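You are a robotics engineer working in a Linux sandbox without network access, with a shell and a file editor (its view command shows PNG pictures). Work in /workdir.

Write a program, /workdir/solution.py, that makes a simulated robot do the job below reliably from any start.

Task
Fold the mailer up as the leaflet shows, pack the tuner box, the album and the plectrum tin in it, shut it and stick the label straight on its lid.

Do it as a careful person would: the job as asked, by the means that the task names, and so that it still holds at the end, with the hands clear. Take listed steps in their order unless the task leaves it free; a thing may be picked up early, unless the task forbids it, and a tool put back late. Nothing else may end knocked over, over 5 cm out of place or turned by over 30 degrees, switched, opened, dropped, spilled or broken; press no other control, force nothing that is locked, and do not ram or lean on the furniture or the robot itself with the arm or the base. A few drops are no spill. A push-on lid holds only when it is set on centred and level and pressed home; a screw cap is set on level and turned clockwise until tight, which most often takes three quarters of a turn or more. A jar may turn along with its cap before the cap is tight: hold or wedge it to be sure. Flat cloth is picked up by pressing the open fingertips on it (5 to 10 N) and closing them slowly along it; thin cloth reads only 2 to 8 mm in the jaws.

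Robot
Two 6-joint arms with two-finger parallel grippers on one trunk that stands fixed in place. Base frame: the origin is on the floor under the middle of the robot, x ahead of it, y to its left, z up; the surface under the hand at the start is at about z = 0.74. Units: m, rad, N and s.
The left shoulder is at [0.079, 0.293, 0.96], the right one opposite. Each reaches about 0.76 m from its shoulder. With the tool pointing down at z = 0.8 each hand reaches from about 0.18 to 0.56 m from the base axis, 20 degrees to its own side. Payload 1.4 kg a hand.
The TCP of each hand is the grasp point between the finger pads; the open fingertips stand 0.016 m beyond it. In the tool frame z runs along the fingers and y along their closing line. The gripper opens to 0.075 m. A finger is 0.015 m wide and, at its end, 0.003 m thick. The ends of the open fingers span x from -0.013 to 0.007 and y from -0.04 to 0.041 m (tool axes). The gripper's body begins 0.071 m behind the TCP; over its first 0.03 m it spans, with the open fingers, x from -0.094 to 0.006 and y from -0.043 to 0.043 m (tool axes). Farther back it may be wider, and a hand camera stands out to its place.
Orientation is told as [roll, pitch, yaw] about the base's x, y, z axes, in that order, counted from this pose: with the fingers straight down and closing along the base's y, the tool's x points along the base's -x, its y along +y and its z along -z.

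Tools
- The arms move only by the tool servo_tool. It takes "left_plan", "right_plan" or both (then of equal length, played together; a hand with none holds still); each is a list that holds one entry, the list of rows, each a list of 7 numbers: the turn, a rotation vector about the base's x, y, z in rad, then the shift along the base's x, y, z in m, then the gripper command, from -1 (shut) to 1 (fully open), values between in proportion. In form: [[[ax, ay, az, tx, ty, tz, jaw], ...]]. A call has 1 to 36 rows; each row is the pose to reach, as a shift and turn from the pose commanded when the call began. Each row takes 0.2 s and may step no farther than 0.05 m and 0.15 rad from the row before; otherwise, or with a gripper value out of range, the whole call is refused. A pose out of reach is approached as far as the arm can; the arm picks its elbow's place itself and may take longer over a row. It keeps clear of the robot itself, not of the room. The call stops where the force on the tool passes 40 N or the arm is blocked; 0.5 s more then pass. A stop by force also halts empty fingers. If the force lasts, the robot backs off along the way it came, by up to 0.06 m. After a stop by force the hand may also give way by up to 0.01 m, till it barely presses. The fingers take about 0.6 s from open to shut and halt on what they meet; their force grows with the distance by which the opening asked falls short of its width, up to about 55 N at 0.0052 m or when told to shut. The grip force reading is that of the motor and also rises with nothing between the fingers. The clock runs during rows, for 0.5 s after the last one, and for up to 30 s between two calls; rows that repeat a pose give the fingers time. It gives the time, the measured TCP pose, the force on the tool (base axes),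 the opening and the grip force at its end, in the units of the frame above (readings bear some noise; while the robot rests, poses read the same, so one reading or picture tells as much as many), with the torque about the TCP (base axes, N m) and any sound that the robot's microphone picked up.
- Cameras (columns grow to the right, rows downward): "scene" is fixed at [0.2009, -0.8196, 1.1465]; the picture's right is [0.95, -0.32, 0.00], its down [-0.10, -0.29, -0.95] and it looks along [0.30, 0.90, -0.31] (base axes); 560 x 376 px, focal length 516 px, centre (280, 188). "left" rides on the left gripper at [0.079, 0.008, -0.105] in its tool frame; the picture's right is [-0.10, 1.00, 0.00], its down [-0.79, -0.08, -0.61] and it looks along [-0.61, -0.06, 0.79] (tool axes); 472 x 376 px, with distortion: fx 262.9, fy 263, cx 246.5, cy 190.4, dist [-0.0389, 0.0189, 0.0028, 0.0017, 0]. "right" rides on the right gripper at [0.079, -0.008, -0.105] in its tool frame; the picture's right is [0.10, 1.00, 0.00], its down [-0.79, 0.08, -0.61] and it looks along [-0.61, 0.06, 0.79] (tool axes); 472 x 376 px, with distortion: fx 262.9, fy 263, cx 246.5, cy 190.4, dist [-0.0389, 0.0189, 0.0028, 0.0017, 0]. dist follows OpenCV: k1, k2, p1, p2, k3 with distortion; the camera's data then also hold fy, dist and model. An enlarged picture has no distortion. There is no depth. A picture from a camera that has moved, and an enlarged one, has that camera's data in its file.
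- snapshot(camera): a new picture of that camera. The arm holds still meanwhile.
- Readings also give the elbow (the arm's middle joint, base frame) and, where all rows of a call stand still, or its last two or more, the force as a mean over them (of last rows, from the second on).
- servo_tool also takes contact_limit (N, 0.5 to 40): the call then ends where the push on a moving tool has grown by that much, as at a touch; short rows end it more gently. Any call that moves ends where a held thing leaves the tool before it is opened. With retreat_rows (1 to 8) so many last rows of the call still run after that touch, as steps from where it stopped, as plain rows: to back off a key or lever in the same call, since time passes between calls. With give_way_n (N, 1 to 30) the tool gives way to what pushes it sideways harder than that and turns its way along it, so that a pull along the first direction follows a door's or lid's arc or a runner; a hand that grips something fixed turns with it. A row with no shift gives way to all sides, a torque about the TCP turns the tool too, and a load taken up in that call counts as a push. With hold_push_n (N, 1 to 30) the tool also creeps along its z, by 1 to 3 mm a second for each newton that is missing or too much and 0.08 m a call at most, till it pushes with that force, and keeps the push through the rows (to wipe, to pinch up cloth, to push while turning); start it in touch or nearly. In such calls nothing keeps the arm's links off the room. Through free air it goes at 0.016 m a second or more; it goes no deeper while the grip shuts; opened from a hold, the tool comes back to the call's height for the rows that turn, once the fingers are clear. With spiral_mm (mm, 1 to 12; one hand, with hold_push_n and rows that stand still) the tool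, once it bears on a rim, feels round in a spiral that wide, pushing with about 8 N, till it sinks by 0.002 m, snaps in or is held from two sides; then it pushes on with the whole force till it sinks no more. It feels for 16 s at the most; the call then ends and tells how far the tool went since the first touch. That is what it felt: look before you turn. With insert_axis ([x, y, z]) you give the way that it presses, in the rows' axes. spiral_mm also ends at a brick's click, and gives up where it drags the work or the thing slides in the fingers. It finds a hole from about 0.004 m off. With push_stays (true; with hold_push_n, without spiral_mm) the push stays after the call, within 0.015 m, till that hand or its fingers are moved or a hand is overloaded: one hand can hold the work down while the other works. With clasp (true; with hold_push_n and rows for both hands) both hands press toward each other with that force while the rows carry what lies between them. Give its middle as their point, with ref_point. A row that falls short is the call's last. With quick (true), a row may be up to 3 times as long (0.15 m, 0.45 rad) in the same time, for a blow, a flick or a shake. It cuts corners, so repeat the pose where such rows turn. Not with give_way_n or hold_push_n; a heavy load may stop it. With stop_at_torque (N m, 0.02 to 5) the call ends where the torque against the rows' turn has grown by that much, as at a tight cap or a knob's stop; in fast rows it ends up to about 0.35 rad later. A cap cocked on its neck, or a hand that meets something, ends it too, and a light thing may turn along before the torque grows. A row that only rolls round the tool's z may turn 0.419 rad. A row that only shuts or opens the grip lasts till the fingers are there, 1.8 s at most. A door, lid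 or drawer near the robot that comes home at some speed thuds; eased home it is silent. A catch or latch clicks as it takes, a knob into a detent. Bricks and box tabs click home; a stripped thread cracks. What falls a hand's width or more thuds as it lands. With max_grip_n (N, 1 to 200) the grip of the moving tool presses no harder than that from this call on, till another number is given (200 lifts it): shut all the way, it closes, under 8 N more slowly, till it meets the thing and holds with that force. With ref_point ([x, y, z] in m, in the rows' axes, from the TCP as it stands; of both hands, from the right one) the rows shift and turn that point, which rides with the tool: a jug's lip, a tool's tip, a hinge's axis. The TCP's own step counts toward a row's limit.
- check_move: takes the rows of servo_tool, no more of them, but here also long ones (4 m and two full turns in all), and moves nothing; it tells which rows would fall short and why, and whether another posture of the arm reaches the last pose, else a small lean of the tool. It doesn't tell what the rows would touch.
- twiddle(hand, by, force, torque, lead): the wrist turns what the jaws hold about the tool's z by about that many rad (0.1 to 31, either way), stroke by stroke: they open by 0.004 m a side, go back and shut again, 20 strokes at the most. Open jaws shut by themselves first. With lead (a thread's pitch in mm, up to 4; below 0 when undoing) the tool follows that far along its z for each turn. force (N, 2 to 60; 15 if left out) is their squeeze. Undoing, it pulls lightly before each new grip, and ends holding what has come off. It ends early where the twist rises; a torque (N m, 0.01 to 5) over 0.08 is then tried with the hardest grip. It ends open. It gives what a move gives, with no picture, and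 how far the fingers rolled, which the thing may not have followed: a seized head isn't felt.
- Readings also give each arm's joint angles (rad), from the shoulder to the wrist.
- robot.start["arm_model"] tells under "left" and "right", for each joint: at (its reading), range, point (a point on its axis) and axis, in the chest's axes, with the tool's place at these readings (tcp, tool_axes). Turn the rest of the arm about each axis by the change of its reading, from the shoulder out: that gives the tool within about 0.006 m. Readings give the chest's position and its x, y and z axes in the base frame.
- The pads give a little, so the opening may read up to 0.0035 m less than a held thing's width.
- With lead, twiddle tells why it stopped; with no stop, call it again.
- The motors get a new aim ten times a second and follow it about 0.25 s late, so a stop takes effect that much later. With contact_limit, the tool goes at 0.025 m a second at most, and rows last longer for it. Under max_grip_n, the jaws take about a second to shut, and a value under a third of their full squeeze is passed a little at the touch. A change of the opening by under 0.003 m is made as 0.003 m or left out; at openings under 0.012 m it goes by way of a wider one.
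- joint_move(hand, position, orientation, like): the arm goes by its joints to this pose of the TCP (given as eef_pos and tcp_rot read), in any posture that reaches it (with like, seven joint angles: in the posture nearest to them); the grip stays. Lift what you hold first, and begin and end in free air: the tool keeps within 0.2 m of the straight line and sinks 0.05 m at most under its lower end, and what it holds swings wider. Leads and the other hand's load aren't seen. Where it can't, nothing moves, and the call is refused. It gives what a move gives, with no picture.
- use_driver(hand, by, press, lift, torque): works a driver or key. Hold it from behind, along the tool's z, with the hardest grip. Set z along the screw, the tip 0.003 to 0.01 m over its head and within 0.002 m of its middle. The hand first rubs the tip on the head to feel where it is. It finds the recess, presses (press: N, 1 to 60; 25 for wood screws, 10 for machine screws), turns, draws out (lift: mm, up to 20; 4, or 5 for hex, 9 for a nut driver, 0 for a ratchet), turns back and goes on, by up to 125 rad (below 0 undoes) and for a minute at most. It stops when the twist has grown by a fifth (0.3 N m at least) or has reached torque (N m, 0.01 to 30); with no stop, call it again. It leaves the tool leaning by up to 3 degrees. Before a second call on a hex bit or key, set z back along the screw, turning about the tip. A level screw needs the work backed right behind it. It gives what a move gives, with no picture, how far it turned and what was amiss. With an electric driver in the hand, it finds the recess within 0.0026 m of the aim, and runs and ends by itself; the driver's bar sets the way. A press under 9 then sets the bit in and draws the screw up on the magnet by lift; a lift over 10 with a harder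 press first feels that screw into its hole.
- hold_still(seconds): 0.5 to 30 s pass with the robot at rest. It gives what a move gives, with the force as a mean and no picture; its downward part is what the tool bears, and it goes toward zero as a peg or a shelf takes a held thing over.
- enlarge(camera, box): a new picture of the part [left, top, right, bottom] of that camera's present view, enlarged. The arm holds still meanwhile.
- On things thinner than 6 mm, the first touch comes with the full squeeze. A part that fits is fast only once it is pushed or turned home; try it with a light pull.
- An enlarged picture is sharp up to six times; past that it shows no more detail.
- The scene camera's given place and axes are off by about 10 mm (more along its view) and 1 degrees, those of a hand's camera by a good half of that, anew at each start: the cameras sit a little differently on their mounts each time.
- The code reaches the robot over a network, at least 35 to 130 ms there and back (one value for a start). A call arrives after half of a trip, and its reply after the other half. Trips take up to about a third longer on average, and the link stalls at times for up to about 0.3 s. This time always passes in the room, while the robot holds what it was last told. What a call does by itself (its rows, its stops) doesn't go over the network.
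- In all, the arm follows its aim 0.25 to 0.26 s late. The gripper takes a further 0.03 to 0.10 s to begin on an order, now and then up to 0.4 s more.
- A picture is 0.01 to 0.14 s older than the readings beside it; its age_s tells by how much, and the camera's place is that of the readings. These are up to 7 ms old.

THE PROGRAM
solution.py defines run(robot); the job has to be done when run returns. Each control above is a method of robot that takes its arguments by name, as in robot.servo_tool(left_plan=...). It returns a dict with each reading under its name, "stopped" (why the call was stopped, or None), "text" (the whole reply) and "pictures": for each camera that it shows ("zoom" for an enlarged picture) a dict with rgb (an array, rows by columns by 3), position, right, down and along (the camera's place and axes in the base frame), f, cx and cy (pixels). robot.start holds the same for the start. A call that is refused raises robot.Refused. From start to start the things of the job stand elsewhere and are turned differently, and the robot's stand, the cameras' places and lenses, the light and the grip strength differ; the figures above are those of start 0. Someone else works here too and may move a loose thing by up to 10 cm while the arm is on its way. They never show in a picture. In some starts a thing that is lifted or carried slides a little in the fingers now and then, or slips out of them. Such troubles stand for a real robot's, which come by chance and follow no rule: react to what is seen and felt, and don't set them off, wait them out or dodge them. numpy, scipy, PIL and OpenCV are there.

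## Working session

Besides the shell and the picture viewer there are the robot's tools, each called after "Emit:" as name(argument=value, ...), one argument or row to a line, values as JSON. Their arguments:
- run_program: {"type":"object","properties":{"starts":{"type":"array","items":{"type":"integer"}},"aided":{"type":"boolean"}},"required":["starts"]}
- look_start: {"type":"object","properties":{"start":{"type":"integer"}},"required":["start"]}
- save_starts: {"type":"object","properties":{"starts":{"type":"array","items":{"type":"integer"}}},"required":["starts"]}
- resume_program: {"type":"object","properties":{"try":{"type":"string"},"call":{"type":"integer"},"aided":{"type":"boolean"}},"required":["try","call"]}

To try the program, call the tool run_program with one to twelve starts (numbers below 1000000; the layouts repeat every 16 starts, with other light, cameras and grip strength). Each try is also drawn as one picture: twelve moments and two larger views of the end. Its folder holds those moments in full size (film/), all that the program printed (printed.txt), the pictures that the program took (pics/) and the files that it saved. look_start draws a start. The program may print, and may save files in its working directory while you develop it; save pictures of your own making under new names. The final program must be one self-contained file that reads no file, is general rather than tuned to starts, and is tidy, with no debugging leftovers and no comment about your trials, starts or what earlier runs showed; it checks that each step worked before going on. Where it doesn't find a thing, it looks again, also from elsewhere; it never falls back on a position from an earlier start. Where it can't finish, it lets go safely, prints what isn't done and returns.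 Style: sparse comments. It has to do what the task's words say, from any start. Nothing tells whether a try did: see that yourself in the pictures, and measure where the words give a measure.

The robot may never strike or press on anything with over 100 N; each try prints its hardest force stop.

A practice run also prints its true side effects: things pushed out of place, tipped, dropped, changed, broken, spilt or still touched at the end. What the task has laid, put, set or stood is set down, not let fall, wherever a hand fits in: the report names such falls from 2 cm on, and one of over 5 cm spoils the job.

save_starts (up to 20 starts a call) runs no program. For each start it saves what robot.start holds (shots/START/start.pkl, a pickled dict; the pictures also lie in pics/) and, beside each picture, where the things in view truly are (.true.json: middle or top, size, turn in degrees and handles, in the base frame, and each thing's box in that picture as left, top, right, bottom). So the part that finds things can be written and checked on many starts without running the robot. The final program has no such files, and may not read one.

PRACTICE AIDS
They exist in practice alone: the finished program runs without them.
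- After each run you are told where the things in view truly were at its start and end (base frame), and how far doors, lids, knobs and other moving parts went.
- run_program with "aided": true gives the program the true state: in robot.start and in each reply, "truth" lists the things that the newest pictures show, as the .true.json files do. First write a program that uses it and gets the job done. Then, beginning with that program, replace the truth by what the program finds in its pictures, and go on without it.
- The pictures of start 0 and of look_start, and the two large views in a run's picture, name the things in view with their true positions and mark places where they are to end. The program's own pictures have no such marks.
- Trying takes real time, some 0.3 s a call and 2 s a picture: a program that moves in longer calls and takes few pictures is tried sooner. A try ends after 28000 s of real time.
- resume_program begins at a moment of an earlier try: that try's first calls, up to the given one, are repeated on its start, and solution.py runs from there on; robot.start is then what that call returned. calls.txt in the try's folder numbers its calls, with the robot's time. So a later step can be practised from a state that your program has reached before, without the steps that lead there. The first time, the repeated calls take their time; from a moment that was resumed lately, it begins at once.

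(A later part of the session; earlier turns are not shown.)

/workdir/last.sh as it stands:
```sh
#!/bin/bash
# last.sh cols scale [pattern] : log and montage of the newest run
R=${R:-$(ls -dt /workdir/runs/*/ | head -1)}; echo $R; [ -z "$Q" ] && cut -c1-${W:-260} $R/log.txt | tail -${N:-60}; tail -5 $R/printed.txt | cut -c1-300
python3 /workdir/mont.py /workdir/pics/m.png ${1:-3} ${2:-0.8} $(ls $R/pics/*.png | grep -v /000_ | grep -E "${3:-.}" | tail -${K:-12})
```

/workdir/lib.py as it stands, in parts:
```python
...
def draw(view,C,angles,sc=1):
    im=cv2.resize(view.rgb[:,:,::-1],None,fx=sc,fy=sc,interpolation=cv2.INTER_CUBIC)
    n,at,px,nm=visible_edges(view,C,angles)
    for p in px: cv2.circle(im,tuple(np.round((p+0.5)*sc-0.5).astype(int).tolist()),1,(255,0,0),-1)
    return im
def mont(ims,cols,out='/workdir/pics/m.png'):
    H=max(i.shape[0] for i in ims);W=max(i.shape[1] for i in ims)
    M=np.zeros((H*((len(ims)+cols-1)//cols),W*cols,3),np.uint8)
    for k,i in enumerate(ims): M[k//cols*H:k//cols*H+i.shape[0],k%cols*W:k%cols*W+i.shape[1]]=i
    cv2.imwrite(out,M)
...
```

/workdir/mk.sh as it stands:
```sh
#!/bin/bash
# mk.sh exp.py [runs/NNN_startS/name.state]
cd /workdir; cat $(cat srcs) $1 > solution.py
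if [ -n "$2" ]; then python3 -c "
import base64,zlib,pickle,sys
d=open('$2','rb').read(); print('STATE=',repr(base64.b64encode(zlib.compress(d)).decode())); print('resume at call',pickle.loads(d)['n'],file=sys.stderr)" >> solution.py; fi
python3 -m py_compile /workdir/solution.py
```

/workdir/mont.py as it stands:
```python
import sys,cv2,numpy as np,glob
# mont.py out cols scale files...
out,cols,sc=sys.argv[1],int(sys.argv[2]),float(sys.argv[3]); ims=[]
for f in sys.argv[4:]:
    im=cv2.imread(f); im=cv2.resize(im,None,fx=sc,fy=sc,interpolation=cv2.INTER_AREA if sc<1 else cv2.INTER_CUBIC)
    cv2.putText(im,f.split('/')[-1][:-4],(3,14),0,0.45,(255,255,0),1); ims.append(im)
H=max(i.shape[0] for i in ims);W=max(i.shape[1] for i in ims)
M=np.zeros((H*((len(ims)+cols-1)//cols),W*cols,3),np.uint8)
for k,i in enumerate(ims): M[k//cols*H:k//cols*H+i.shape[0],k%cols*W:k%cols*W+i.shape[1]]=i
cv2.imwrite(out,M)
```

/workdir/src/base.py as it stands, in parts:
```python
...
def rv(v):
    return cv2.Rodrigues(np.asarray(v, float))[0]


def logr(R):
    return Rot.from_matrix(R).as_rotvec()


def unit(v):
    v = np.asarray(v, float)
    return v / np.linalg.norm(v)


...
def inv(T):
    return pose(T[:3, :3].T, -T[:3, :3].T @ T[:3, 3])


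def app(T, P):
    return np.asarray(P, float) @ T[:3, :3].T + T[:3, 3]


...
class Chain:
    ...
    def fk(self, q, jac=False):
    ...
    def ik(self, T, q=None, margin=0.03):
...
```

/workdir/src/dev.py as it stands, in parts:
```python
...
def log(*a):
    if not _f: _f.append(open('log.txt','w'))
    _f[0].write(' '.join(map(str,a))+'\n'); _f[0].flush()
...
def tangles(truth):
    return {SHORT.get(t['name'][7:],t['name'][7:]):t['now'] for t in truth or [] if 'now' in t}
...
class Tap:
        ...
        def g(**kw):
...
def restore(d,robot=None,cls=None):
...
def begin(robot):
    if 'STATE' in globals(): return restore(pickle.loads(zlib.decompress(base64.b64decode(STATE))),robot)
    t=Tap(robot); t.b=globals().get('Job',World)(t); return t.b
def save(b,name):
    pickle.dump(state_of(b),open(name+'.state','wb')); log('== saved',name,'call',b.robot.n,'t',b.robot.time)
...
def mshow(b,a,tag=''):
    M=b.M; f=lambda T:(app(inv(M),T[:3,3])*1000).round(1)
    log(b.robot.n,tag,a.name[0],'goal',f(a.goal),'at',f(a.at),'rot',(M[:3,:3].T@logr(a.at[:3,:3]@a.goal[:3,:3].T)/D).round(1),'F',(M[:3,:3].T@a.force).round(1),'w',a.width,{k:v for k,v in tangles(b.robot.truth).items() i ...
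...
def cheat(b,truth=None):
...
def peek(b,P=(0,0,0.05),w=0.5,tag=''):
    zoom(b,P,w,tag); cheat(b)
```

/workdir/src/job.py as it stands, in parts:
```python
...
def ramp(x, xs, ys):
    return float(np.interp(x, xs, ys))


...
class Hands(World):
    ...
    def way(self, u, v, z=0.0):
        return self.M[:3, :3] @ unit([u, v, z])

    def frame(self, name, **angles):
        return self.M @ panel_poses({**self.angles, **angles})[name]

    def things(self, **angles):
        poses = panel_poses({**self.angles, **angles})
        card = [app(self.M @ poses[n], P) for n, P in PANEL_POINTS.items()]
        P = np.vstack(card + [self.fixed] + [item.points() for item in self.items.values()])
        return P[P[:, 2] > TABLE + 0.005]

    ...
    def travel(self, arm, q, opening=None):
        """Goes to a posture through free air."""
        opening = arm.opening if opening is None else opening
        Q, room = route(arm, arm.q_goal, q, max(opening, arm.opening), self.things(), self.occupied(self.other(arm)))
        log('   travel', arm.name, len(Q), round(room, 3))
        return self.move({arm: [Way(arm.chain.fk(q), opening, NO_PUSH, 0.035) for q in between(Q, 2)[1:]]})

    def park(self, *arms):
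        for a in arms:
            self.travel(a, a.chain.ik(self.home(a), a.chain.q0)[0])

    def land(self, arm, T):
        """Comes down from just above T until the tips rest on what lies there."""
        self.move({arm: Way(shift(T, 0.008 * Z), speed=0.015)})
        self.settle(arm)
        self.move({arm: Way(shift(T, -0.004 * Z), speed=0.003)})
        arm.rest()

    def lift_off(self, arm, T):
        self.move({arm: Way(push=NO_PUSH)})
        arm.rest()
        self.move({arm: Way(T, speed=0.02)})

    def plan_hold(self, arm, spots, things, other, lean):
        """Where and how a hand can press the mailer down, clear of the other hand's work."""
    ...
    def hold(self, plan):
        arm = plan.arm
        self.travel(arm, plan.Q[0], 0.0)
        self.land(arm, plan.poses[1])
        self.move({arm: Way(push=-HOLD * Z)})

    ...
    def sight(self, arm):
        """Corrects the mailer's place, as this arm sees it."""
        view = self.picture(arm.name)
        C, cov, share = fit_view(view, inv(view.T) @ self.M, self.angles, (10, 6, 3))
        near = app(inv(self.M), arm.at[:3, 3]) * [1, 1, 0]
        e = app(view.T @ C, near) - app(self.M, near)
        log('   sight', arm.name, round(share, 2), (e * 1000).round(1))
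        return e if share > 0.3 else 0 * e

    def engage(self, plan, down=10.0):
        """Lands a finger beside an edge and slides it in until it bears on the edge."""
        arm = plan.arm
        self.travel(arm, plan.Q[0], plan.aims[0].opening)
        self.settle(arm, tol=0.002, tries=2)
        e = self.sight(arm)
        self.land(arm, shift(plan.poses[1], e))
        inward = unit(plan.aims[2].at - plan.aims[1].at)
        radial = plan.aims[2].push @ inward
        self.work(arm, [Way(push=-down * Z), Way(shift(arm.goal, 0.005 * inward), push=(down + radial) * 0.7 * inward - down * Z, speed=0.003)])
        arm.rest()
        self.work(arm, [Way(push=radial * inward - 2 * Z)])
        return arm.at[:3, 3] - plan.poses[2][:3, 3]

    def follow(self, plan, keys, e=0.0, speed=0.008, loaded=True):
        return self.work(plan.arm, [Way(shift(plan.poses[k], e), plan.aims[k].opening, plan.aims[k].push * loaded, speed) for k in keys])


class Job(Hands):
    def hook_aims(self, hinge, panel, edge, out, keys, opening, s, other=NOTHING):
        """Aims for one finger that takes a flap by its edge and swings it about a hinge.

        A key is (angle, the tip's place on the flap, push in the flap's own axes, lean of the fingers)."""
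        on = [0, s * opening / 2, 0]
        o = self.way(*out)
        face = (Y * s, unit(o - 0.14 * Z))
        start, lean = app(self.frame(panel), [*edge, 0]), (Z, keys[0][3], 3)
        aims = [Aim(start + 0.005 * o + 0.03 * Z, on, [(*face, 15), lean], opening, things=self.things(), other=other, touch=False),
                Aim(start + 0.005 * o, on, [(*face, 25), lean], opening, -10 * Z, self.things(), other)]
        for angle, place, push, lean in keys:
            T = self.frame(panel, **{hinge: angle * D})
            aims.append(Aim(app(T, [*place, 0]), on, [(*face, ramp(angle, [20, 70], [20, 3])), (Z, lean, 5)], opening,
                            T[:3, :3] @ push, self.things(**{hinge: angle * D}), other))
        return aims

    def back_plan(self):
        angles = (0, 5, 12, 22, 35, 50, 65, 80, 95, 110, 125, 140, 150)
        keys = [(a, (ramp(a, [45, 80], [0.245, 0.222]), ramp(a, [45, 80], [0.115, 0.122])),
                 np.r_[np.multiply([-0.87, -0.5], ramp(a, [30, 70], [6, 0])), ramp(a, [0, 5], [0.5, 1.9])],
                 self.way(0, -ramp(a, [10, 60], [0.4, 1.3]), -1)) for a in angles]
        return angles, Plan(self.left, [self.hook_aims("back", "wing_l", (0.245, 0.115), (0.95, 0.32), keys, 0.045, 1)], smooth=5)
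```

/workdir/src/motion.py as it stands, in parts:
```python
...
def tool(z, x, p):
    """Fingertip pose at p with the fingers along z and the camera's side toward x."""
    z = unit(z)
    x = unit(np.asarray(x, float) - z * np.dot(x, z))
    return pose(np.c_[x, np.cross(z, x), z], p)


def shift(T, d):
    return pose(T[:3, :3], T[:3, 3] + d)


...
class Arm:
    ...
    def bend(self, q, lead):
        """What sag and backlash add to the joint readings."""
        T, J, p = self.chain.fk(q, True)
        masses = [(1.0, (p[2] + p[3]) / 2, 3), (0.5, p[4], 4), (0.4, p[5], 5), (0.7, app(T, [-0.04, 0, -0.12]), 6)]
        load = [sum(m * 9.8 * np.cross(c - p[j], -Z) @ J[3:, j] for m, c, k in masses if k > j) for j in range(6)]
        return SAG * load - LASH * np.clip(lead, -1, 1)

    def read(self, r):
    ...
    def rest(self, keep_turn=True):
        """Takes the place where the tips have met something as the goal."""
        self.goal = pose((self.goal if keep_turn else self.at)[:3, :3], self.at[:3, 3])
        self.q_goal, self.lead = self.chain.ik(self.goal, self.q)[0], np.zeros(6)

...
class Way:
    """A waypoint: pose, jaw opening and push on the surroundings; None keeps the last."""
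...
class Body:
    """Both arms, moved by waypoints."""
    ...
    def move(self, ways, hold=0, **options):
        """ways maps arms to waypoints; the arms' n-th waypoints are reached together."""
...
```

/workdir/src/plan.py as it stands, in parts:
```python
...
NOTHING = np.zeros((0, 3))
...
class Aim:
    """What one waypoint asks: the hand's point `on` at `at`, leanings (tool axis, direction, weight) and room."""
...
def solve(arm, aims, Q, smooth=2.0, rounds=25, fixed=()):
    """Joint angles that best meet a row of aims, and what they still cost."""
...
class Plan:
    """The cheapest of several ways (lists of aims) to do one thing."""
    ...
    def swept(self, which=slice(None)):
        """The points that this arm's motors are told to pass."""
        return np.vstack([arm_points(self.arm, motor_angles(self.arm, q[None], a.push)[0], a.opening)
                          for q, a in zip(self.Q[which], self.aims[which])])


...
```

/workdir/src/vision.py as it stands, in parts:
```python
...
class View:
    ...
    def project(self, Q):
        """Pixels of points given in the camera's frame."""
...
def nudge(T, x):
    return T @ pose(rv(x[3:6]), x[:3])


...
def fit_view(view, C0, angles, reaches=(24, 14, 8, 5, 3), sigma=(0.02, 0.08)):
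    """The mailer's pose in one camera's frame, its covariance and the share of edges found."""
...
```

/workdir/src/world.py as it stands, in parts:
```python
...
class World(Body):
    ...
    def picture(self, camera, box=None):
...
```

```bash
cd /workdir && python3 - <<'E'
s=open('src/job.py').read()
i=s.index('class Job(Hands):')
s=s[:i]+'''class Job(Hands):
    def hook_aims(self, panel, edge, out, keys, opening, s, other=NOTHING):
        """Aims for one finger that takes a flap by its edge and swings it up.

        A key is (hinge angles, the tip's place on the flap, push in the flap's own axes, undercut, lean of the fingers)."""
        on, o = [0, s * opening / 2, 0], self.way(*out)
        start, leans = app(self.frame(panel), [*edge, 0]) + 0.005 * o, [(Y * s, unit(o - 0.14 * Z), 25), (Z, keys[0][4], 3)]
        aims = [Aim(start + 0.03 * Z, on, leans, opening, things=self.things(), other=other, touch=False),
                Aim(start, on, leans, opening, -10 * Z, self.things(), other)]
        for angles, place, push, undercut, lean in keys:
            T = self.frame(panel, **angles)
            face = (Y * s, o * np.cos(undercut) - Z * np.sin(undercut), ramp(T[2, 2], [0.3, 0.9], [4, 20]))
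            aims.append(Aim(app(T, [*place, 0]), on, [face, (Z, lean, 5)], opening, push, self.things(**angles), other))
        return aims

    def back_plan(self):
        angles, keys = (0, 4, 8, 15, 25, 35, 48, 62, 78, 95, 112, 128, 140), []
        for a in angles:
            lid = min(0.7 * a, 20)
            chord = self.M[:3, :3] @ rv(-Y * (a + 0.65 * lid) * D)
            push = np.r_[np.multiply([-0.9, -0.43], ramp(a, [35, 62], [5, 0])), ramp(a, [0, 15], [0.5, 1.7])]
            keys.append(({"back": a * D, "lid": lid * D}, (ramp(a, [15, 48], [0.245, 0.222]), ramp(a, [15, 48], [0.115, 0.122])),
                         chord @ push, ramp(a, [0, 15, 35, 80], [8, 32, 28, 0]) * D, self.way(0, -ramp(a, [5, 45], [0.4, 1.3]), -1)))
        return angles, Plan(self.left, [self.hook_aims("wing_l", (0.245, 0.115), (0.95, 0.32), keys, 0.045, 1)], smooth=5)
'''
s=s.replace("        return arm.at[:3, 3] - plan.poses[2][:3, 3]\n","        return e\n")
open('src/job.py','w').write(s)
s=open('src/dev.py').read()
s+='''
_send=Body.send; _t=[]
def _traced(b,rows,**o):
    r=_send(b,rows,**o)
    if not _t: _t.append(open('trace.txt','w'))
    if b.M is not None:
        f=lambda T:(app(inv(b.M),T[:3,3])*1000).round(1); g=lambda v:(b.M[:3,:3].T@v).round(1)
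        for h in rows:
            a=b.arms[h]; print(b.robot.n,h[0],'goal',f(a.goal),'at',f(a.at),'cmd',f(a.cmd),'push',g(a.push),'F',g(a.force),'w',a.width,'q',(a.q/D).round(1),{k:v for k,v in tangles(b.robot.truth).items() if abs(v)>0.7},file=_t[0],flush=True)
    return r
Body.send=_traced
'''
open('src/dev.py','w').write(s)
E
cat > exp/e16.py <<'E'
def run(robot):
    b=begin(robot); L,R=b.left,b.right
    A,p=b.back_plan(); log(p.cost,np.round(p.costs))
    h=b.plan_hold(R,[(0,-0.07)],b.things(back=65*D,lid=20*D),p.swept(slice(0,10)),b.way(0.2,0.5,-1)); log(h.cost)
    b.hold(h)
    e=b.engage(p); peek(b,(0.15,0.05,0.05))
    for k in range(3,10):
        b.follow(p,[k],e); mshow(b,L,A[k-2])
        if k in(6,9): peek(b,(0.15,0.05,0.1))
    save(b,'up')
    if b.angles['back']<0.5: return
    b.follow(p,[8,7],loaded=False); peek(b,(0.15,0.05,0.1))
    b.lift_off(R,h.poses[0])
    h=b.plan_hold(R,[(-0.02,-0.15)],np.vstack([b.things(back=a*D,lid=20*D) for a in (100,120,140)]),p.swept(),b.way(0.2,0.6,-1)); log(h.cost)
    b.hold(h)
    for k in range(8,15):
        b.follow(p,[k],speed=0.012); mshow(b,L,A[k-2])
        if k in(11,14): peek(b,(0.05,0.05,0.1))
    b.robot.hold_still(seconds=10)
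    b.follow(p,range(13,8,-1),loaded=False,speed=0.015); peek(b,(0.05,0.05,0.1))
    save(b,'back')
E
./mk.sh exp/e16.py runs/023_start3/survey.state
```

```text
resume at call 31
```

Emit:
resume_program(
  try="023_start3",
  call=31,
  aided=true,
)

```text
start 3: the program ran to its end; ended at 93 s after 28 calls; force stops 0; side effects: ml box is still touched; picture: runs/024_start3/film.png
truly, at the start (base frame, m): mailer middle [0.364, -0.008, 0.741], turned -90.0 degrees; tuner box middle [0.432, 0.293, 0.749], turned 22.0 degrees; mailer inside top [0.368, -0.008, 0.743], turned -90.0 degrees; album middle [0.573, 0.24, 0.748], turned 86.0 degrees; plectrum tin middle [0.256, 0.31, 0.748], turned -111.0 degrees; label middle [0.484, -0.266, 0.815], turned -97.0 degrees; mailer front wall middle [0.266, -0.007, 0.741], turned to 0.0 degrees (shut 90.0, open 0.0); mailer right front ear middle [0.266, -0.142, 0.741], turned to -0.0 degrees (shut 90.0, open 0.0); mailer left inner wall middle [0.365, 0.201, 0.741], turned to 0.0 degrees (shut 90.0, open 0.0); mailer right outer wall middle [0.362, -0.148, 0.741], turned to 0.0 degrees (shut 90.0, open 0.0); mailer left wall top middle [0.365, 0.167, 0.741], turned to 0.0 degrees (shut 90.0, open 0.0); mailer right wall top middle [0.362, -0.183, 0.741], turned to 0.0 degrees (shut 90.0, open 0.0); mailer left outer wall middle [0.365, 0.132, 0.741], turned to 0.0 degrees (shut 90.0, open 0.0); mailer left front ear middle [0.268, 0.128, 0.741], turned to -0.0 degrees (shut 90.0, open 0.0); mailer right inner wall middle [0.362, -0.217, 0.741], turned to 0.0 degrees (shut 90.0, open 0.0); mailer back wall middle [0.462, -0.009, 0.741], turned to -0.0 degrees (shut 90.0, open 0.0)
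truly, at the end (base frame, m): mailer middle [0.363, -0.008, 0.741], turned -90.0 degrees; tuner box middle [0.432, 0.293, 0.749], turned 22.0 degrees; mailer inside top [0.367, -0.008, 0.743], turned -90.0 degrees; album middle [0.573, 0.24, 0.748], turned 86.0 degrees; plectrum tin middle [0.256, 0.31, 0.748], turned -111.0 degrees; label middle [0.484, -0.266, 0.815], turned -97.0 degrees; mailer right outer wall middle [0.363, -0.148, 0.741], turned to 0.0 degrees (shut 90.0, open 0.0); mailer right wall top middle [0.363, -0.183, 0.742], turned to -0.0 degrees (shut 90.0, open 0.0); mailer right back ear middle [0.459, -0.143, 0.741], turned to 0.0 degrees (shut 90.0, open 0.0); mailer right front ear middle [0.266, -0.143, 0.742], turned to 0.0 degrees (shut 90.0, open 0.0); mailer back wall middle [0.461, -0.009, 0.741], turned to 0.0 degrees (shut 90.0, open 0.0); mailer front wall middle [0.266, -0.008, 0.742], turned to 0.1 degrees (shut 90.0, open 0.0); mailer right inner wall middle [0.362, -0.217, 0.742], turned to -0.0 degrees (shut 90.0, open 0.0); mailer left back ear middle [0.461, 0.126, 0.742], turned to 0.0 degrees (shut 90.0, open 0.0); mailer left lid wing middle [0.56, 0.112, 0.742], turned to -0.0 degrees (shut 90.0, open 0.0); mailer left outer wall middle [0.364, 0.132, 0.742], turned to 0.0 degrees (shut 90.0, open 0.0)
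truly, parts that move: mailer front wall turns from 90 (shut) to 0 (open) degrees: 0 at the start, 0 to 0.1 on the way, 0.1 at the end; mailer right front ear turns from 90 (shut) to 0 (open) degrees: -0 at the start, -0 to -0 on the way, 0 at the end; mailer left inner wall turns from 90 (shut) to 0 (open) degrees: 0 at the start, 0 to 0 on the way, 0 at the end; mailer right outer wall turns from 90 (shut) to 0 (open) degrees: 0 at the start, 0 to 0 on the way, 0 at the end; mailer left wall top turns from 90 (shut) to 0 (open) degrees: 0 at the start, 0 to 0 on the way, 0 at the end; mailer right wall top turns from 90 (shut) to 0 (open) degrees: 0 at the start, 0 to 0 on the way, -0 at the end; mailer left outer wall turns from 90 (shut) to 0 (open) degrees: 0 at the start, 0 to 0 on the way, 0 at the end; mailer left front ear turns from 90 (shut) to 0 (open) degrees: -0 at the start, -0 to -0 on the way, -0 at the end
```

```bash
cd /workdir && K=6 W=200 ./last.sh 3 0.7 zoom; grep ' l ' $(ls -dt runs/*/ | head -1)/trace.txt | head -9 | cut -c1-200
```

```text
/workdir/runs/024_start3/
44.2516703764101 [0. 0. 0. 2. 4. 6. 2. 1. 1. 0. 1. 1. 1. 1. 1.]
2.978810207553808
   travel right 10 0.062
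   travel left 13 0.059
   sight left 0.53 [17.4 -3.3  4.7]
    50  {} ([0.363, -0.008, 0.741], -90.0, 0)
51 4 l goal [242.  104.6  27.8] at [197.2  89.9  18.4] rot [-2.1  7.5  0.1] F [ 0.  -0.5 -1.4] w 0.045 {}
52 8 l goal [240.  104.6  48. ] at [201.1  87.3  51.9] rot [-2.3  6.6 -0.2] F [ 0.3 -0.4  0.9] w 0.045 {}
53 15 l goal [232.3 104.8  81.7] at [203.7  86.8  87.6] rot [-1.8  5.5 -0.6] F [-2.7  0.5  0.3] w 0.045 {}
54 25 l goal [204.6 107.  115.7] at [175.7  95.3 101.3] rot [-0.3  8.3 -1. ] F [ 3.6  0.5 -0.2] w 0.045 {}
    55  {} ([0.363, -0.008, 0.741], -90.0, 0)
56 35 l goal [177.1 109.2 134.5] at [150.  100.8 120.4] rot [ 0.3  7.8 -1. ] F [5.8 1.1 0. ] w 0.045 {}
57 48 l goal [143.2 112.3 146.4] at [124.9 109.5 135.5] rot [ 0.   5.5 -0.2] F [3.2 0.  0.1] w 0.045 {}
58 62 l goal [108.1 113.3 159.4] at [ 98.5 113.6 155.9] rot [-0.2  3.3  0.2] F [ 3.9 -0.3 -0.3] w 0.045 {}
    59  {} ([0.363, -0.008, 0.741], -90.0, 0)
== saved up call 59 t 92.9
39 l goal [228.6 109.4  33. ] at [240.3 108.9  30.9] cmd [244.3  97.8  36.3] push [0. 0. 0.] F [-1.9  0.9  0.3] w 0.045 q [ 15.   79.1  22.2  64.8  61.3 -51.5] {}
40 l goal [228.6 109.4  33. ] at [221.8 109.3  22.8] cmd [232.9  98.1  53.4] push [0. 0. 0.] F [-1.   0.8 -0.4] w 0.045 q [ 15.3  80.1  21.6  68.8  60.8 -52.1] {}
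41 l goal [228.6 109.4  33. ] at [214.5 111.1  20.7] cmd [244.1 102.7  61. ] push [0. 0. 0.] F [-3.3  0.2 -0.9] w 0.045 q [ 15.4  79.4  23.3  69.3  61.  -52.2] {}
43 l goal [246.1 106.3  15.7] at [214.7 114.3   1.3] cmd [253.  103.8  16.1] push [0. 0. 0.] F [-5.9  2.9  4.4] w 0.0446 q [ 15.4  80.5  25.3  66.3  62.3 -50.3] {}
44 l goal [246.1 106.3  15.7] at [211.2 114.7  -1. ] cmd [243.1 107.5   6.1] push [0. 0. 0.] F [2.1 0.4 5.7] w 0.0446 q [ 15.4  80.4  26.   66.4  62.3 -49.9] {}
45 l goal [246.1 106.3  15.7] at [216.4 113.7   5.7] cmd [231.3 111.2  -9.8] push [0. 0. 0.] F [-5.9  1.3  4. ] w 0.0446 q [ 15.4  79.   27.4  65.1  62.3 -51.1] {}
46 l goal [246.1 106.3  15.7] at [213.4 114.6   0. ] cmd [217.1 114.9 -26.1] push [0. 0. 0.] F [-0.8  1.   9.2] w 0.0446 q [ 15.4  80.1  26.3  66.1  62.2 -51.6] {}
47 l goal [246.1 106.3   3.7] at [216.6 113.9   2.5] cmd [252.  105.3  -0.7] push [0. 0. 0.] F [-9.8  4.4  8.2] w 0.0446 q [ 15.5  79.9  26.2  65.6  62.4 -51.6] {}
48 l goal [211.9 112.3   2.5] at [171.7 116.7 -19.3] cmd [120.2 101.4 -28.1] push [ -9.9  -3.3 -10. ] F [10.3  2.3  7.9] w 0.0454 q [ 16.4  72.7  46.   59.   62.2 -50.6] {}
```

View /workdir/pics/m.png

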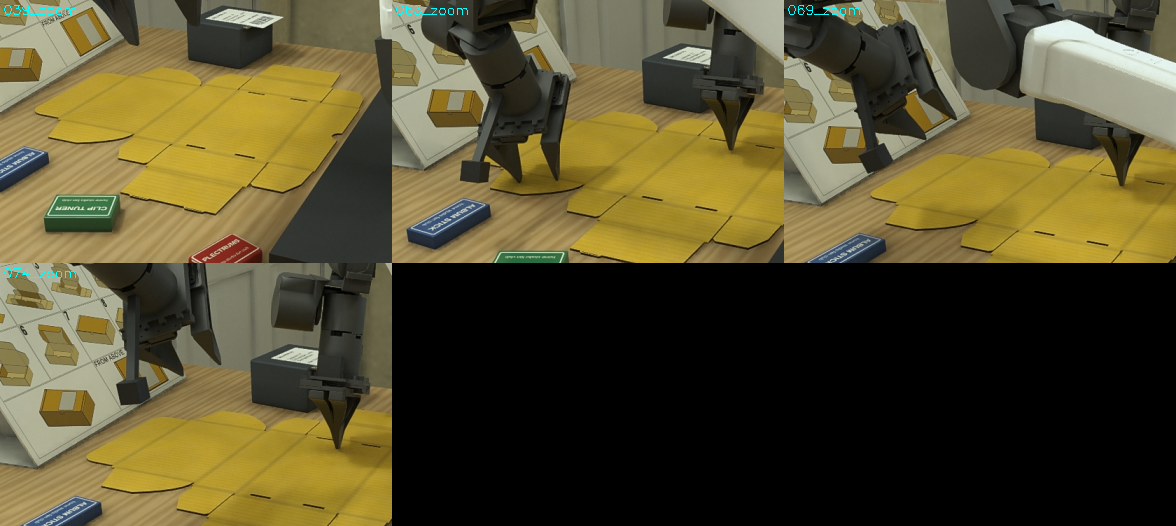

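```bash
cd /workdir && cat >> lib.py <<'E'
def shot(path):
    d=pickle.load(open(path,'rb')); b=restore(d['state']); cam=d['kw']['camera']
    class Rb:
        def snapshot(s,**k): return {'pictures':{0:d['pic']}}
        enlarge=snapshot
    b.robot=Rb(); v=b.picture(cam); v.truth=d['truth']; return b,v
E
cat > t.py <<'E'
exec(open('lib.py').read())
ims=[]
for r in ('023','024'):
    b,v=shot(f'runs/{r}_start3/shot0042.pkl')
    C,cov,sh=fit_view(v,inv(v.T)@b.M,{},(10,6,3)); C2,cov,sh2=fit_view(v,inv(v.T)@b.M,{})
    a=b.left
    for c,s in ((C,sh),(C2,sh2)):
        T=b.M@inv(c)@inv(nudge(v.on_hand,a.mount)); q=a.chain.ik(T,a.q)[0]
        print(s,(T-a.at)[:3,3]*1000,logr(T[:3,:3]@a.at[:3,:3].T)/D,(q-a.q)/D,np.sqrt(np.diag(cov))*1000)
    ims+=[draw(v,inv(v.T)@b.M,{}),draw(v,C,{})]
mont(ims,2)
E
python3 t.py
```

```text
0.6342592592592593 [-5.08 -1.2   0.59] [-0.29  0.17 -0.31] [ 0.15 -2.18  4.29 -1.96 -0.35 -0.11] [0.51 1.05 0.65 2.34 3.5  3.69]
0.6296296296296297 [-5.08 -1.2   0.59] [-0.29  0.18 -0.31] [ 0.15 -2.17  4.28 -1.96 -0.35 -0.11] [0.51 1.05 0.65 2.34 3.5  3.69]
0.5320197044334976 [-16.97   3.42  -4.2 ] [ 0.3   1.48 -0.5 ] [ 0.1  -7.09 15.24 -6.43 -0.16 -0.44] [ 1.02  3.41  1.92  4.87  7.89 11.53]
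0.29891304347826086 [-19.43   0.36  -7.02] [ 1.11 -1.55  3.81] [  1.06 -15.09  31.7  -20.2    2.3    5.14] [ 1.02  3.41  1.92  4.87  7.89 11.53]
```

View /workdir/pics/m.png

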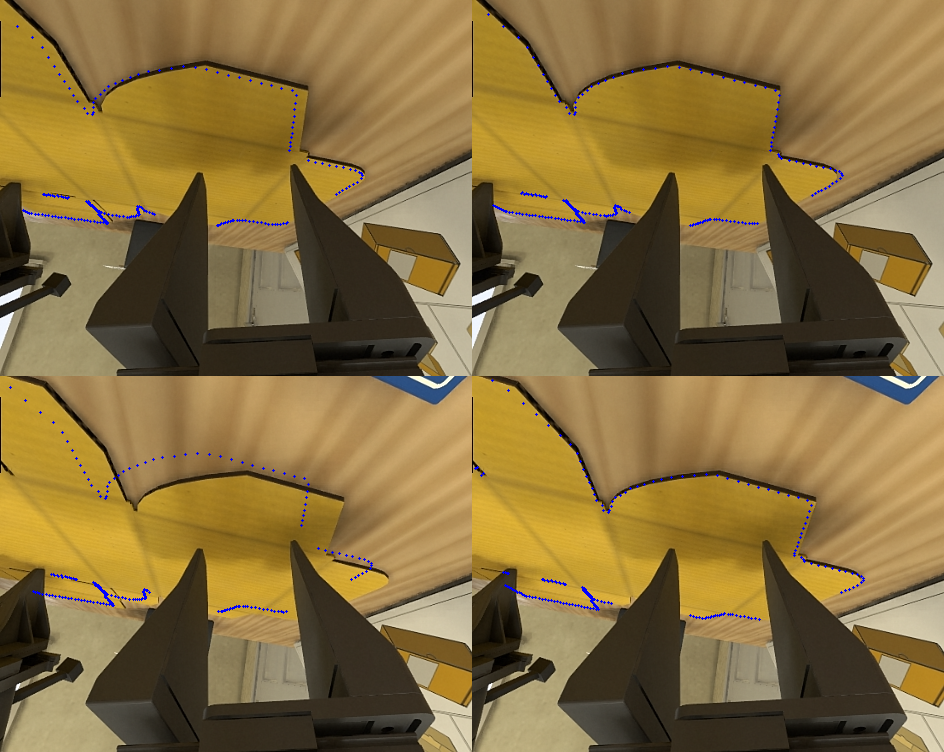

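```bash
cd /workdir && cat > t.py <<'E'
exec(open('lib.py').read())
for r in ('023','024'):
    d=pickle.load(open(f'runs/{r}_start3/shot0042.pkl','rb'))
    b,v=shot(f'runs/{r}_start3/shot0042.pkl'); a=b.left
    print(v.on_hand[:3,3]*1000,{k:x for k,x in d['pic'].items() if k in('age_s',)},np.array(b.reply['left_joint angles'])/D,a.q_motor/D,a.zero/D,a.bend(a.q_motor,a.lead)/D)
    print((a.chain.fk(np.array(b.reply['left_joint angles'])[a.chain.idx])-a.reported)[:3,3]*1000,(a.at-a.reported)[:3,3]*1000)
    print(b.reply['text'][:700])
E
python3 t.py
```

```text
[  78.91    6.88 -122.04] {'age_s': 0.051} [ 14.73  73.51   0.    32.03  60.5   59.01 -53.11] [ 14.68  73.48  31.98  60.51  59.03 -53.06] [0.37 0.13 1.02 0.62 1.01 1.03] [-0.13  0.1   0.75  0.27 -0.08  0.25]
[-0.39 -0.35 -0.46] [-13.05   3.49 -12.11]
time_s: 71.1
left_eef_pos: [0.5844, 0.1055, 0.7933]
left_tcp_rot: [-0.127, -0.576, -1.213]
left_ft_force: [1.5, 0.3, -0.3]
left_wrist_torque: [-0.04, 0.03, 0.03]
left_width: 0.045
left_grip_force: 0.1
left_joint angles: [0.257, 1.283, 0.0, 0.559, 1.056, 1.03, -0.927]
left_elbow: [0.324, 0.2308, 1.0349]
right_eef_pos: [0.3603, -0.0731, 0.7601]
right_tcp_rot: [-0.052, -0.333, 1.688]
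right_ft_force: [-0.7, 0.2, 16.3]
right_wrist_torque: [-0.03, 0.02, -0.02]
right_width: 0.0
right_grip_force: 37.2
right_joint angles: [0.628, 0.586, 0.0, 1.997, 0.344, 1.309, -1.023]
right_elbow: [0.1942, -0.202, 1.18]
left joints allow a turn about the tool's z of: [1.047, -0.175]
chest position: [-0.0001, 0.0002
[  78.01    7.44 -123.24] {'age_s': 0.024} [ 15.13  79.13   0.    21.77  68.3   59.99 -53.51] [ 15.16  79.21  21.54  68.44  60.07 -53.48] [0.37 0.13 1.02 0.62 1.01 1.03] [-0.13  0.1   0.73  0.24 -0.08  0.25]
[-0.02  0.08 -0.23] [-12.39   3.47 -11.32]
time_s: 70.8
left_eef_pos: [0.5771, 0.1059, 0.7861]
left_tcp_rot: [-0.164, -0.53, -1.204]
left_ft_force: [-3.3, 0.2, -0.9]
left_wrist_torque: [-0.04, 0.07, 0.02]
left_width: 0.045
left_grip_force: 0.0
left_joint angles: [0.264, 1.381, 0.0, 0.38, 1.192, 1.047, -0.934]
left_elbow: [0.3301, 0.2268, 1.0101]
right_eef_pos: [0.3621, -0.0709, 0.7602]
right_tcp_rot: [-0.056, -0.34, 1.688]
right_ft_force: [-0.6, -0.8, 17.6]
right_wrist_torque: [0.02, 0.03, -0.01]
right_width: 0.0
right_grip_force: 37.2
right_joint angles: [0.628, 0.59, 0.0, 1.991, 0.34, 1.304, -1.021]
right_elbow: [0.1951, -0.202, 1.179]
left joints allow a turn about the tool's z of: [1.047, 0.0]
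chest position: [-0.0001, 0.0001, 0.
```

```bash
cd /workdir && cat > t.py <<'E'
exec(open('lib.py').read())
b,v=shot('runs/024_start3/shot0042.pkl'); a=b.left
res=[]
rng=np.random.default_rng(0)
for i in range(40):
    dq=rng.normal(0,2,6)*D*[0.2,0.3,0.5,1,1,1]
    Tc=a.chain.fk(a.q+dq)@nudge(v.on_hand,a.mount)
    C,cov,s=fit_view(v,inv(Tc)@b.M,{},(14,8,5,3))
    T=b.M@inv(C)@inv(nudge(v.on_hand,a.mount)); J=a.chain.fk(a.q,True)[1]
    e=np.r_[(T-a.at)[:3,3],logr(T[:3,:3]@a.at[:3,:3].T)]
    res.append((s,e,np.linalg.solve(J.T@J+1e-4*np.eye(6),J.T@e)/D,C))
res.sort(key=lambda r:-r[0])
for s,e,dq,C in res[:5]: print(round(s,2),e[:3]*1000,e[3:]/D,dq)
mont([draw(v,res[0][3],{},2)],1)
print(json.load(open(sorted(glob.glob('runs/024_start3/pics/*_left.json'))[-1])))
E
python3 t.py; ls runs/024_start3/pics | tail -12
```

```text
0.58 [-18.03   1.84  -5.56] [ 0.02  1.32 -0.4 ] [  0.19 -11.43  24.4  -11.55  -0.36  -0.21]
0.57 [-18.08   1.83  -5.57] [ 0.01  1.26 -0.41] [  0.19 -11.7   24.97 -11.9   -0.36  -0.22]
0.57 [-18.06   1.76  -5.6 ] [ 0.01  1.28 -0.47] [  0.19 -11.5   24.55 -11.65  -0.37  -0.27]
0.57 [-18.07   1.82  -5.59] [ 0.01  1.27 -0.41] [  0.19 -11.67  24.91 -11.87  -0.36  -0.21]
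0.57 [-18.08   1.86  -5.57] [ 0.02  1.27 -0.38] [  0.19 -11.72  25.   -11.92  -0.35  -0.18]
{'position': [0.5572, 0.227, 0.8369], 'right': [0.9767, 0.1974, -0.0841], 'down': [0.1472, -0.3318, 0.9317], 'along': [0.1561, -0.9224, -0.3531], 'f': 262.9, 'cx': 246.5, 'cy': 190.4, 'fy': 263.0, 'dist': [-0.0389, 0.0189, 0.0028, 0.0017, 0], 'model': 'radial', 'age_s': 0.024}
039_zoom.json
039_zoom.png
053_left.json
053_left.png
063_zoom.json
063_zoom.png
069_zoom.json
069_zoom.png
074_zoom.json
074_zoom.png
```

View /workdir/pics/m.png

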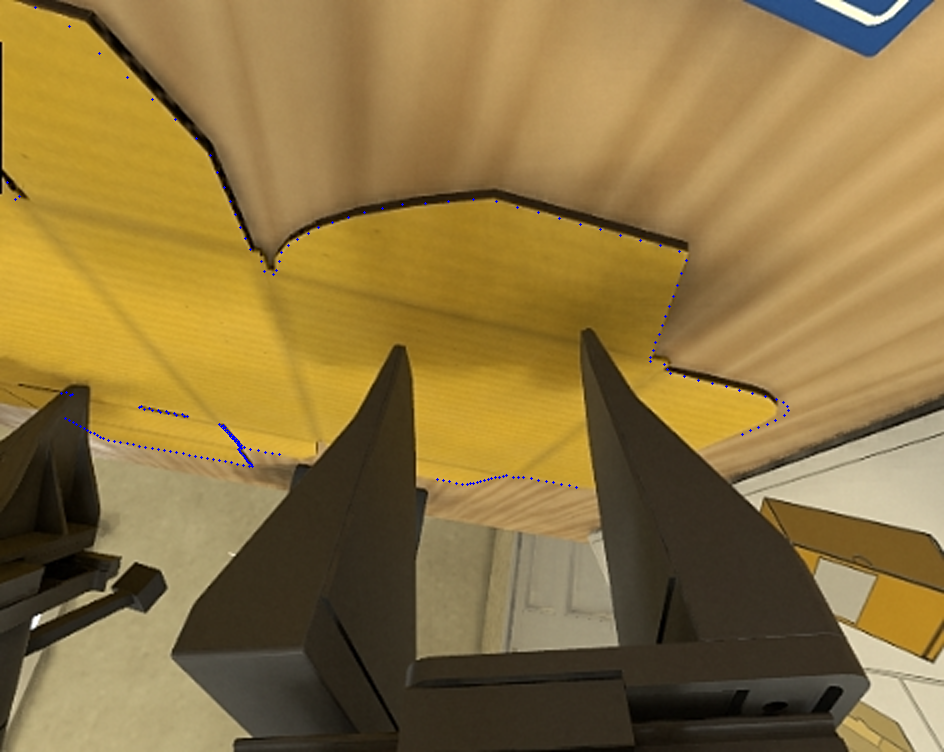

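```bash
cd /workdir && cat > t.py <<'E'
exec(open('lib.py').read())
b,v=shot('runs/024_start3/shot0042.pkl'); a=b.left
P=np.array([(233,150,3),(185,150,3),(251,97,3),(125.5,144,3),(107,167,3),(130,99,3),(33,-102,3),(128,-144,3)])/1000
px=np.array([(687,250),(497,198),(652,355),(206,155),(88,25),(270,272),(45,388),(245,466)])/2
C0=inv(v.T)@b.M
for n in (7,):
    r=least_squares(lambda x:(v.project(app(nudge(C0,x),P[:n]))-px[:n]).ravel(),np.zeros(6)); C=nudge(C0,r.x); print(r.fun)
    C,cov,s=fit_view(v,C,{},(5,3)); print(s)
    T=b.M@inv(C)@inv(nudge(v.on_hand,a.mount)); J=a.chain.fk(a.q,True)[1]
    e=np.r_[(T-a.at)[:3,3],logr(T[:3,:3]@a.at[:3,:3].T)]; print(e[:3]*1000,e[3:]/D)
    w=np.array([1,1,1,.2,.2,.2]); Jw=J*w[:,None]; print(np.linalg.solve(Jw.T@Jw+1e-3*np.eye(6),Jw.T@(e*w))/D, J[3:].T)
E
python3 t.py; cat runs/024_start3/calls.txt | sed -n 38,44p
```

```text
[ -1.2    4.54  10.09   7.29 -16.72  -8.12  10.71   0.49  -5.35  -4.22  -8.32  -2.75  10.76   5.81]
0.37948717948717947
[-18.56   1.53  -5.49] [-0.39  0.53  0.82]
[ 0.14 -2.17  5.57 -0.99 -0.51  0.23] [[ 0.    0.   -1.  ]
 [ 0.27  0.96  0.  ]
 [ 0.27  0.96  0.  ]
 [ 0.27  0.96  0.  ]
 [ 0.95 -0.26  0.14]
 [ 0.01  0.5   0.87]]
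38 63.5 s servo_tool
39 69.1 s servo_tool
40 70.0 s servo_tool
41 70.8 s servo_tool
42 70.9 s snapshot
43 72.0 s servo_tool
44 72.8 s servo_tool
```

```bash
cd /workdir && cat > t.py <<'E'
exec(open('lib.py').read())
for r in ('023','024'):
    d=pickle.load(open(f'runs/{r}_start3/shot0042.pkl','rb'))
    print([(t['name'],t['centre']) for t in d['truth'] if 'centre' in t], d['state']['M'][:3,3], d['state']['arms']['left']['mount'])
E
python3 t.py; head -12 runs/024_start3/trace.txt | cut -c1-220
```

```text
[('mailer', [0.364, -0.008, 0.741]), ('tuner box', [0.432, 0.293, 0.749]), ('album', [0.573, 0.24, 0.748]), ('plectrum tin', [0.256, 0.31, 0.748]), ('label', [0.484, -0.266, 0.815]), ('mailer left lid wing', [0.56, 0.111, 0.742]), ('mailer right outer wall', [0.362, -0.148, 0.741]), ('mailer right wall top', [0.362, -0.183, 0.741]), ('mailer right back ear', [0.459, -0.144, 0.741]), ('mailer right front ear', [0.266, -0.142, 0.742]), ('mailer back wall', [0.462, -0.009, 0.741]), ('mailer front wall', [0.266, -0.007, 0.741]), ('mailer left back ear', [0.461, 0.126, 0.742]), ('mailer lid', [0.558, -0.009, 0.742]), ('mailer right inner wall', [0.362, -0.217, 0.742])] [ 0.35 -0.01  0.74] [-0.   -0.    0.   -0.    0.    0.02]
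[('mailer', [0.364, -0.008, 0.741]), ('tuner box', [0.432, 0.293, 0.749]), ('album', [0.573, 0.24, 0.748]), ('plectrum tin', [0.256, 0.31, 0.748]), ('label', [0.484, -0.266, 0.815]), ('mailer left lid wing', [0.56, 0.111, 0.742]), ('mailer right outer wall', [0.362, -0.148, 0.741]), ('mailer right wall top', [0.362, -0.183, 0.741]), ('mailer left back ear', [0.461, 0.126, 0.742]), ('mailer right back ear', [0.459, -0.144, 0.741]), ('mailer right front ear', [0.266, -0.142, 0.742]), ('mailer back wall', [0.462, -0.009, 0.741]), ('mailer front wall', [0.266, -0.007, 0.741]), ('mailer lid', [0.558, -0.009, 0.742]), ('mailer right inner wall', [0.362, -0.217, 0.742])] [ 0.35 -0.01  0.74] [-0.   -0.    0.   -0.    0.    0.02]
32 r goal [ -3.5 -78.8  50.6] at [ -8.5 -80.6  46.2] cmd [  3.7 -66.3  41.6] push [0. 0. 0.] F [-0.8  0.2  1.2] w 0.0 q [ 34.7  23.5 118.5  26.9  73.9 -57.3] {}
33 r goal [ -0.  -70.   11.1] at [ -3.9 -71.1   8.3] cmd [ 19.9 -48.7   9.3] push [0. 0. 0.] F [-2.  -0.7  0.5] w 0.0 q [ 35.5  31.6 116.4  22.3  73.6 -58.8] {}
34 r goal [ -0.  -70.   11.1] at [  0.7 -68.5  10.1] cmd [ 35.  -44.9  31.6] push [0. 0. 0.] F [ 0.9  1.1 -0.2] w 0.0 q [ 35.5  31.6 116.   21.9  73.7 -58.9] {}
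35 r goal [ -0.  -70.   11.1] at [  1.3 -68.4  10.6] cmd [ 26.2 -52.8  30.2] push [0. 0. 0.] F [-0.6 -0.  -1.7] w 0.0 q [ 35.4  31.6 115.9  22.   73.7 -58.9] {}
36 r goal [ -0.  -70.   11.1] at [  0.1 -69.6  10.5] cmd [ 24.9 -53.7  30.9] push [0. 0. 0.] F [ 0.6  0.4 -1.7] w 0.0 q [ 35.3  31.6 115.9  22.4  73.6 -58.9] {}
37 r goal [ -0.  -70.   -0.9] at [  1.1 -68.1   4.1] cmd [  9.4 -64.4 -11.6] push [0. 0. 0.] F [-0.1  0.1  8. ] w 0.0 q [ 35.2  32.7 116.1  20.8  73.2 -58.9] {}
38 r goal [  1.1 -68.1   4.1] at [ -1.8 -68.5   1.7] cmd [-24.3 -94.8 -31.9] push [  0.   0. -20.] F [ 1.8  0.4 15.3] w 0.0 q [ 35.5  33.1 116.   21.2  73.2 -58.9] {}
39 l goal [228.6 109.4  33. ] at [240.3 108.9  30.9] cmd [244.3  97.8  36.3] push [0. 0. 0.] F [-1.9  0.9  0.3] w 0.045 q [ 15.   79.1  22.2  64.8  61.3 -51.5] {}
40 l goal [228.6 109.4  33. ] at [221.8 109.3  22.8] cmd [232.9  98.1  53.4] push [0. 0. 0.] F [-1.   0.8 -0.4] w 0.045 q [ 15.3  80.1  21.6  68.8  60.8 -52.1] {}
41 l goal [228.6 109.4  33. ] at [214.5 111.1  20.7] cmd [244.1 102.7  61. ] push [0. 0. 0.] F [-3.3  0.2 -0.9] w 0.045 q [ 15.4  79.4  23.3  69.3  61.  -52.2] {}
43 l goal [246.1 106.3  15.7] at [214.7 114.3   1.3] cmd [253.  103.8  16.1] push [0. 0. 0.] F [-5.9  2.9  4.4] w 0.0446 q [ 15.4  80.5  25.3  66.3  62.3 -50.3] {}
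44 l goal [246.1 106.3  15.7] at [211.2 114.7  -1. ] cmd [243.1 107.5   6.1] push [0. 0. 0.] F [2.1 0.4 5.7] w 0.0446 q [ 15.4  80.4  26.   66.4  62.3 -49.9] {}
```

```bash
cd /workdir && python3 - <<'E'
import pickle
d=pickle.load(open('runs/024_start3/shot0042.pkl','rb'))['state']; d['n']=41; pickle.dump(d,open('runs/024_start3/c41.state','wb'))
E
cat > exp/e17.py <<'E'
def seen(b,a,tag='seen',R=(14,8,5,3)):
    v=b.picture(a.name); C,cov,sh=fit_view(v,inv(v.T)@b.M,b.angles,R)
    T=b.M@inv(C)@inv(nudge(v.on_hand,a.mount))
    log(b.robot.n,tag,round(sh,2),'at',(app(inv(b.M),a.at[:3,3])*1000).round(1),'err',((T-a.at)[:3,3]*1000).round(1),'rot',(logr(T[:3,:3]@a.at[:3,:3].T)/D).round(1),'F',a.force,'q',(a.q/D).round(1))
def run(robot):
    b=begin(robot); L,R=b.left,b.right
    seen(b,L)
    b.reply=b.robot.hold_still(seconds=2); L.read(b.reply); seen(b,L)
    L.rest(); b.move({L:Way(shift(L.goal,[-0.05,0,0.05]))}); seen(b,L)
    b.lift_off(R,shift(R.goal,0.05*Z)); b.park(R)
    for P,z,x in (((0.12,0.04),(0,0,-1),(-1,0.3,0)),((0.04,0.0),(0.1,-0.4,-1),(-0.3,1,0))):
        T=b.M@tool(z,x,[*P,0.003])
        b.travel(L,L.chain.ik(shift(T,0.03*Z),L.chain.q0)[0],0.0); seen(b,L,'above')
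        b.land(L,T); seen(b,L,'land')
        for f in ((0,0,-10),(0,0,-20),(-6,0,-20),(6,0,-20),(0,6,-20),(0,-6,-20)):
            b.move({L:Way(push=f)}); cheat(b); seen(b,L,f)
        b.lift_off(L,shift(T,0.03*Z)); seen(b,L,'above')
E
./mk.sh exp/e17.py runs/024_start3/c41.state
```

```text
resume at call 41
```

Emit:
resume_program(
  try="024_start3",
  call=41,
  aided=true,
)

```text
start 3: the program ran to its end; ended at 130 s after 53 calls; force stops 0; side effects: ml box is still touched; picture: runs/025_start3/film.png
truly, at the start (base frame, m): mailer middle [0.364, -0.008, 0.741], turned -90.0 degrees; tuner box middle [0.432, 0.293, 0.749], turned 22.0 degrees; mailer inside top [0.368, -0.008, 0.743], turned -90.0 degrees; album middle [0.573, 0.24, 0.748], turned 86.0 degrees; plectrum tin middle [0.256, 0.31, 0.748], turned -111.0 degrees; label middle [0.484, -0.266, 0.815], turned -97.0 degrees; mailer front wall middle [0.266, -0.007, 0.741], turned to 0.0 degrees (shut 90.0, open 0.0); mailer right front ear middle [0.266, -0.142, 0.741], turned to -0.0 degrees (shut 90.0, open 0.0); mailer left inner wall middle [0.365, 0.201, 0.741], turned to 0.0 degrees (shut 90.0, open 0.0); mailer right outer wall middle [0.362, -0.148, 0.741], turned to 0.0 degrees (shut 90.0, open 0.0); mailer left wall top middle [0.365, 0.167, 0.741], turned to 0.0 degrees (shut 90.0, open 0.0); mailer right wall top middle [0.362, -0.183, 0.741], turned to 0.0 degrees (shut 90.0, open 0.0); mailer left outer wall middle [0.365, 0.132, 0.741], turned to 0.0 degrees (shut 90.0, open 0.0); mailer left front ear middle [0.268, 0.128, 0.741], turned to -0.0 degrees (shut 90.0, open 0.0); mailer right inner wall middle [0.362, -0.217, 0.741], turned to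 0.0 degrees (shut 90.0, open 0.0); mailer back wall middle [0.462, -0.009, 0.741], turned to -0.0 degrees (shut 90.0, open 0.0)
truly, at the end (base frame, m): mailer middle [0.364, -0.019, 0.741], turned -90.0 degrees; tuner box middle [0.432, 0.293, 0.749], turned 22.0 degrees; mailer inside top [0.368, -0.019, 0.743], turned -90.0 degrees; album middle [0.573, 0.24, 0.748], turned 86.0 degrees; plectrum tin middle [0.256, 0.31, 0.748], turned -111.0 degrees; label middle [0.484, -0.266, 0.815], turned -97.0 degrees; mailer back wall middle [0.462, -0.02, 0.741], turned to 0.0 degrees (shut 90.0, open 0.0); mailer right back ear middle [0.46, -0.154, 0.742], turned to 0.2 degrees (shut 90.0, open 0.0); mailer lid middle [0.559, -0.02, 0.742], turned to -0.0 degrees (shut 90.0, open 0.0); mailer right outer wall middle [0.364, -0.159, 0.742], turned to 0.0 degrees (shut 90.0, open 0.0); mailer left back ear middle [0.462, 0.115, 0.742], turned to 0.5 degrees (shut 90.0, open 0.0); mailer front wall middle [0.267, -0.019, 0.742], turned to 0.0 degrees (shut 90.0, open 0.0); mailer left outer wall middle [0.365, 0.121, 0.742], turned to 0.2 degrees (shut 90.0, open 0.0); mailer right lid wing middle [0.56, -0.14, 0.742], turned to 0.2 degrees (shut 90.0, open 0.0); mailer right wall top middle [0.364, -0.194, 0.742], turned to -0.0 degrees (shut 90.0, open 0.0); mailer left lid wing middle [0.561, 0.101, 0.742], turned to 0.2 degrees (shut 90.0, open 0.0)
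truly, parts that move: mailer front wall turns from 90 (shut) to 0 (open) degrees: 0 at the start, 0 to 0 on the way, 0 at the end; mailer right front ear turns from 90 (shut) to 0 (open) degrees: -0 at the start, -0 to -0 on the way, 0 at the end; mailer left inner wall turns from 90 (shut) to 0 (open) degrees: 0 at the start, 0 to 0 on the way, -0 at the end; mailer right outer wall turns from 90 (shut) to 0 (open) degrees: 0 at the start, 0 to 0.1 on the way, 0 at the end; mailer left wall top turns from 90 (shut) to 0 (open) degrees: 0 at the start, 0 to 0 on the way, -0 at the end; mailer right wall top turns from 90 (shut) to 0 (open) degrees: 0 at the start, 0 to 0 on the way, -0 at the end; mailer left outer wall turns from 90 (shut) to 0 (open) degrees: 0 at the start, 0 to 0.3 on the way, 0.2 at the end; mailer left front ear turns from 90 (shut) to 0 (open) degrees: -0 at the start, -0 to -0 on the way, -0 at the end
```

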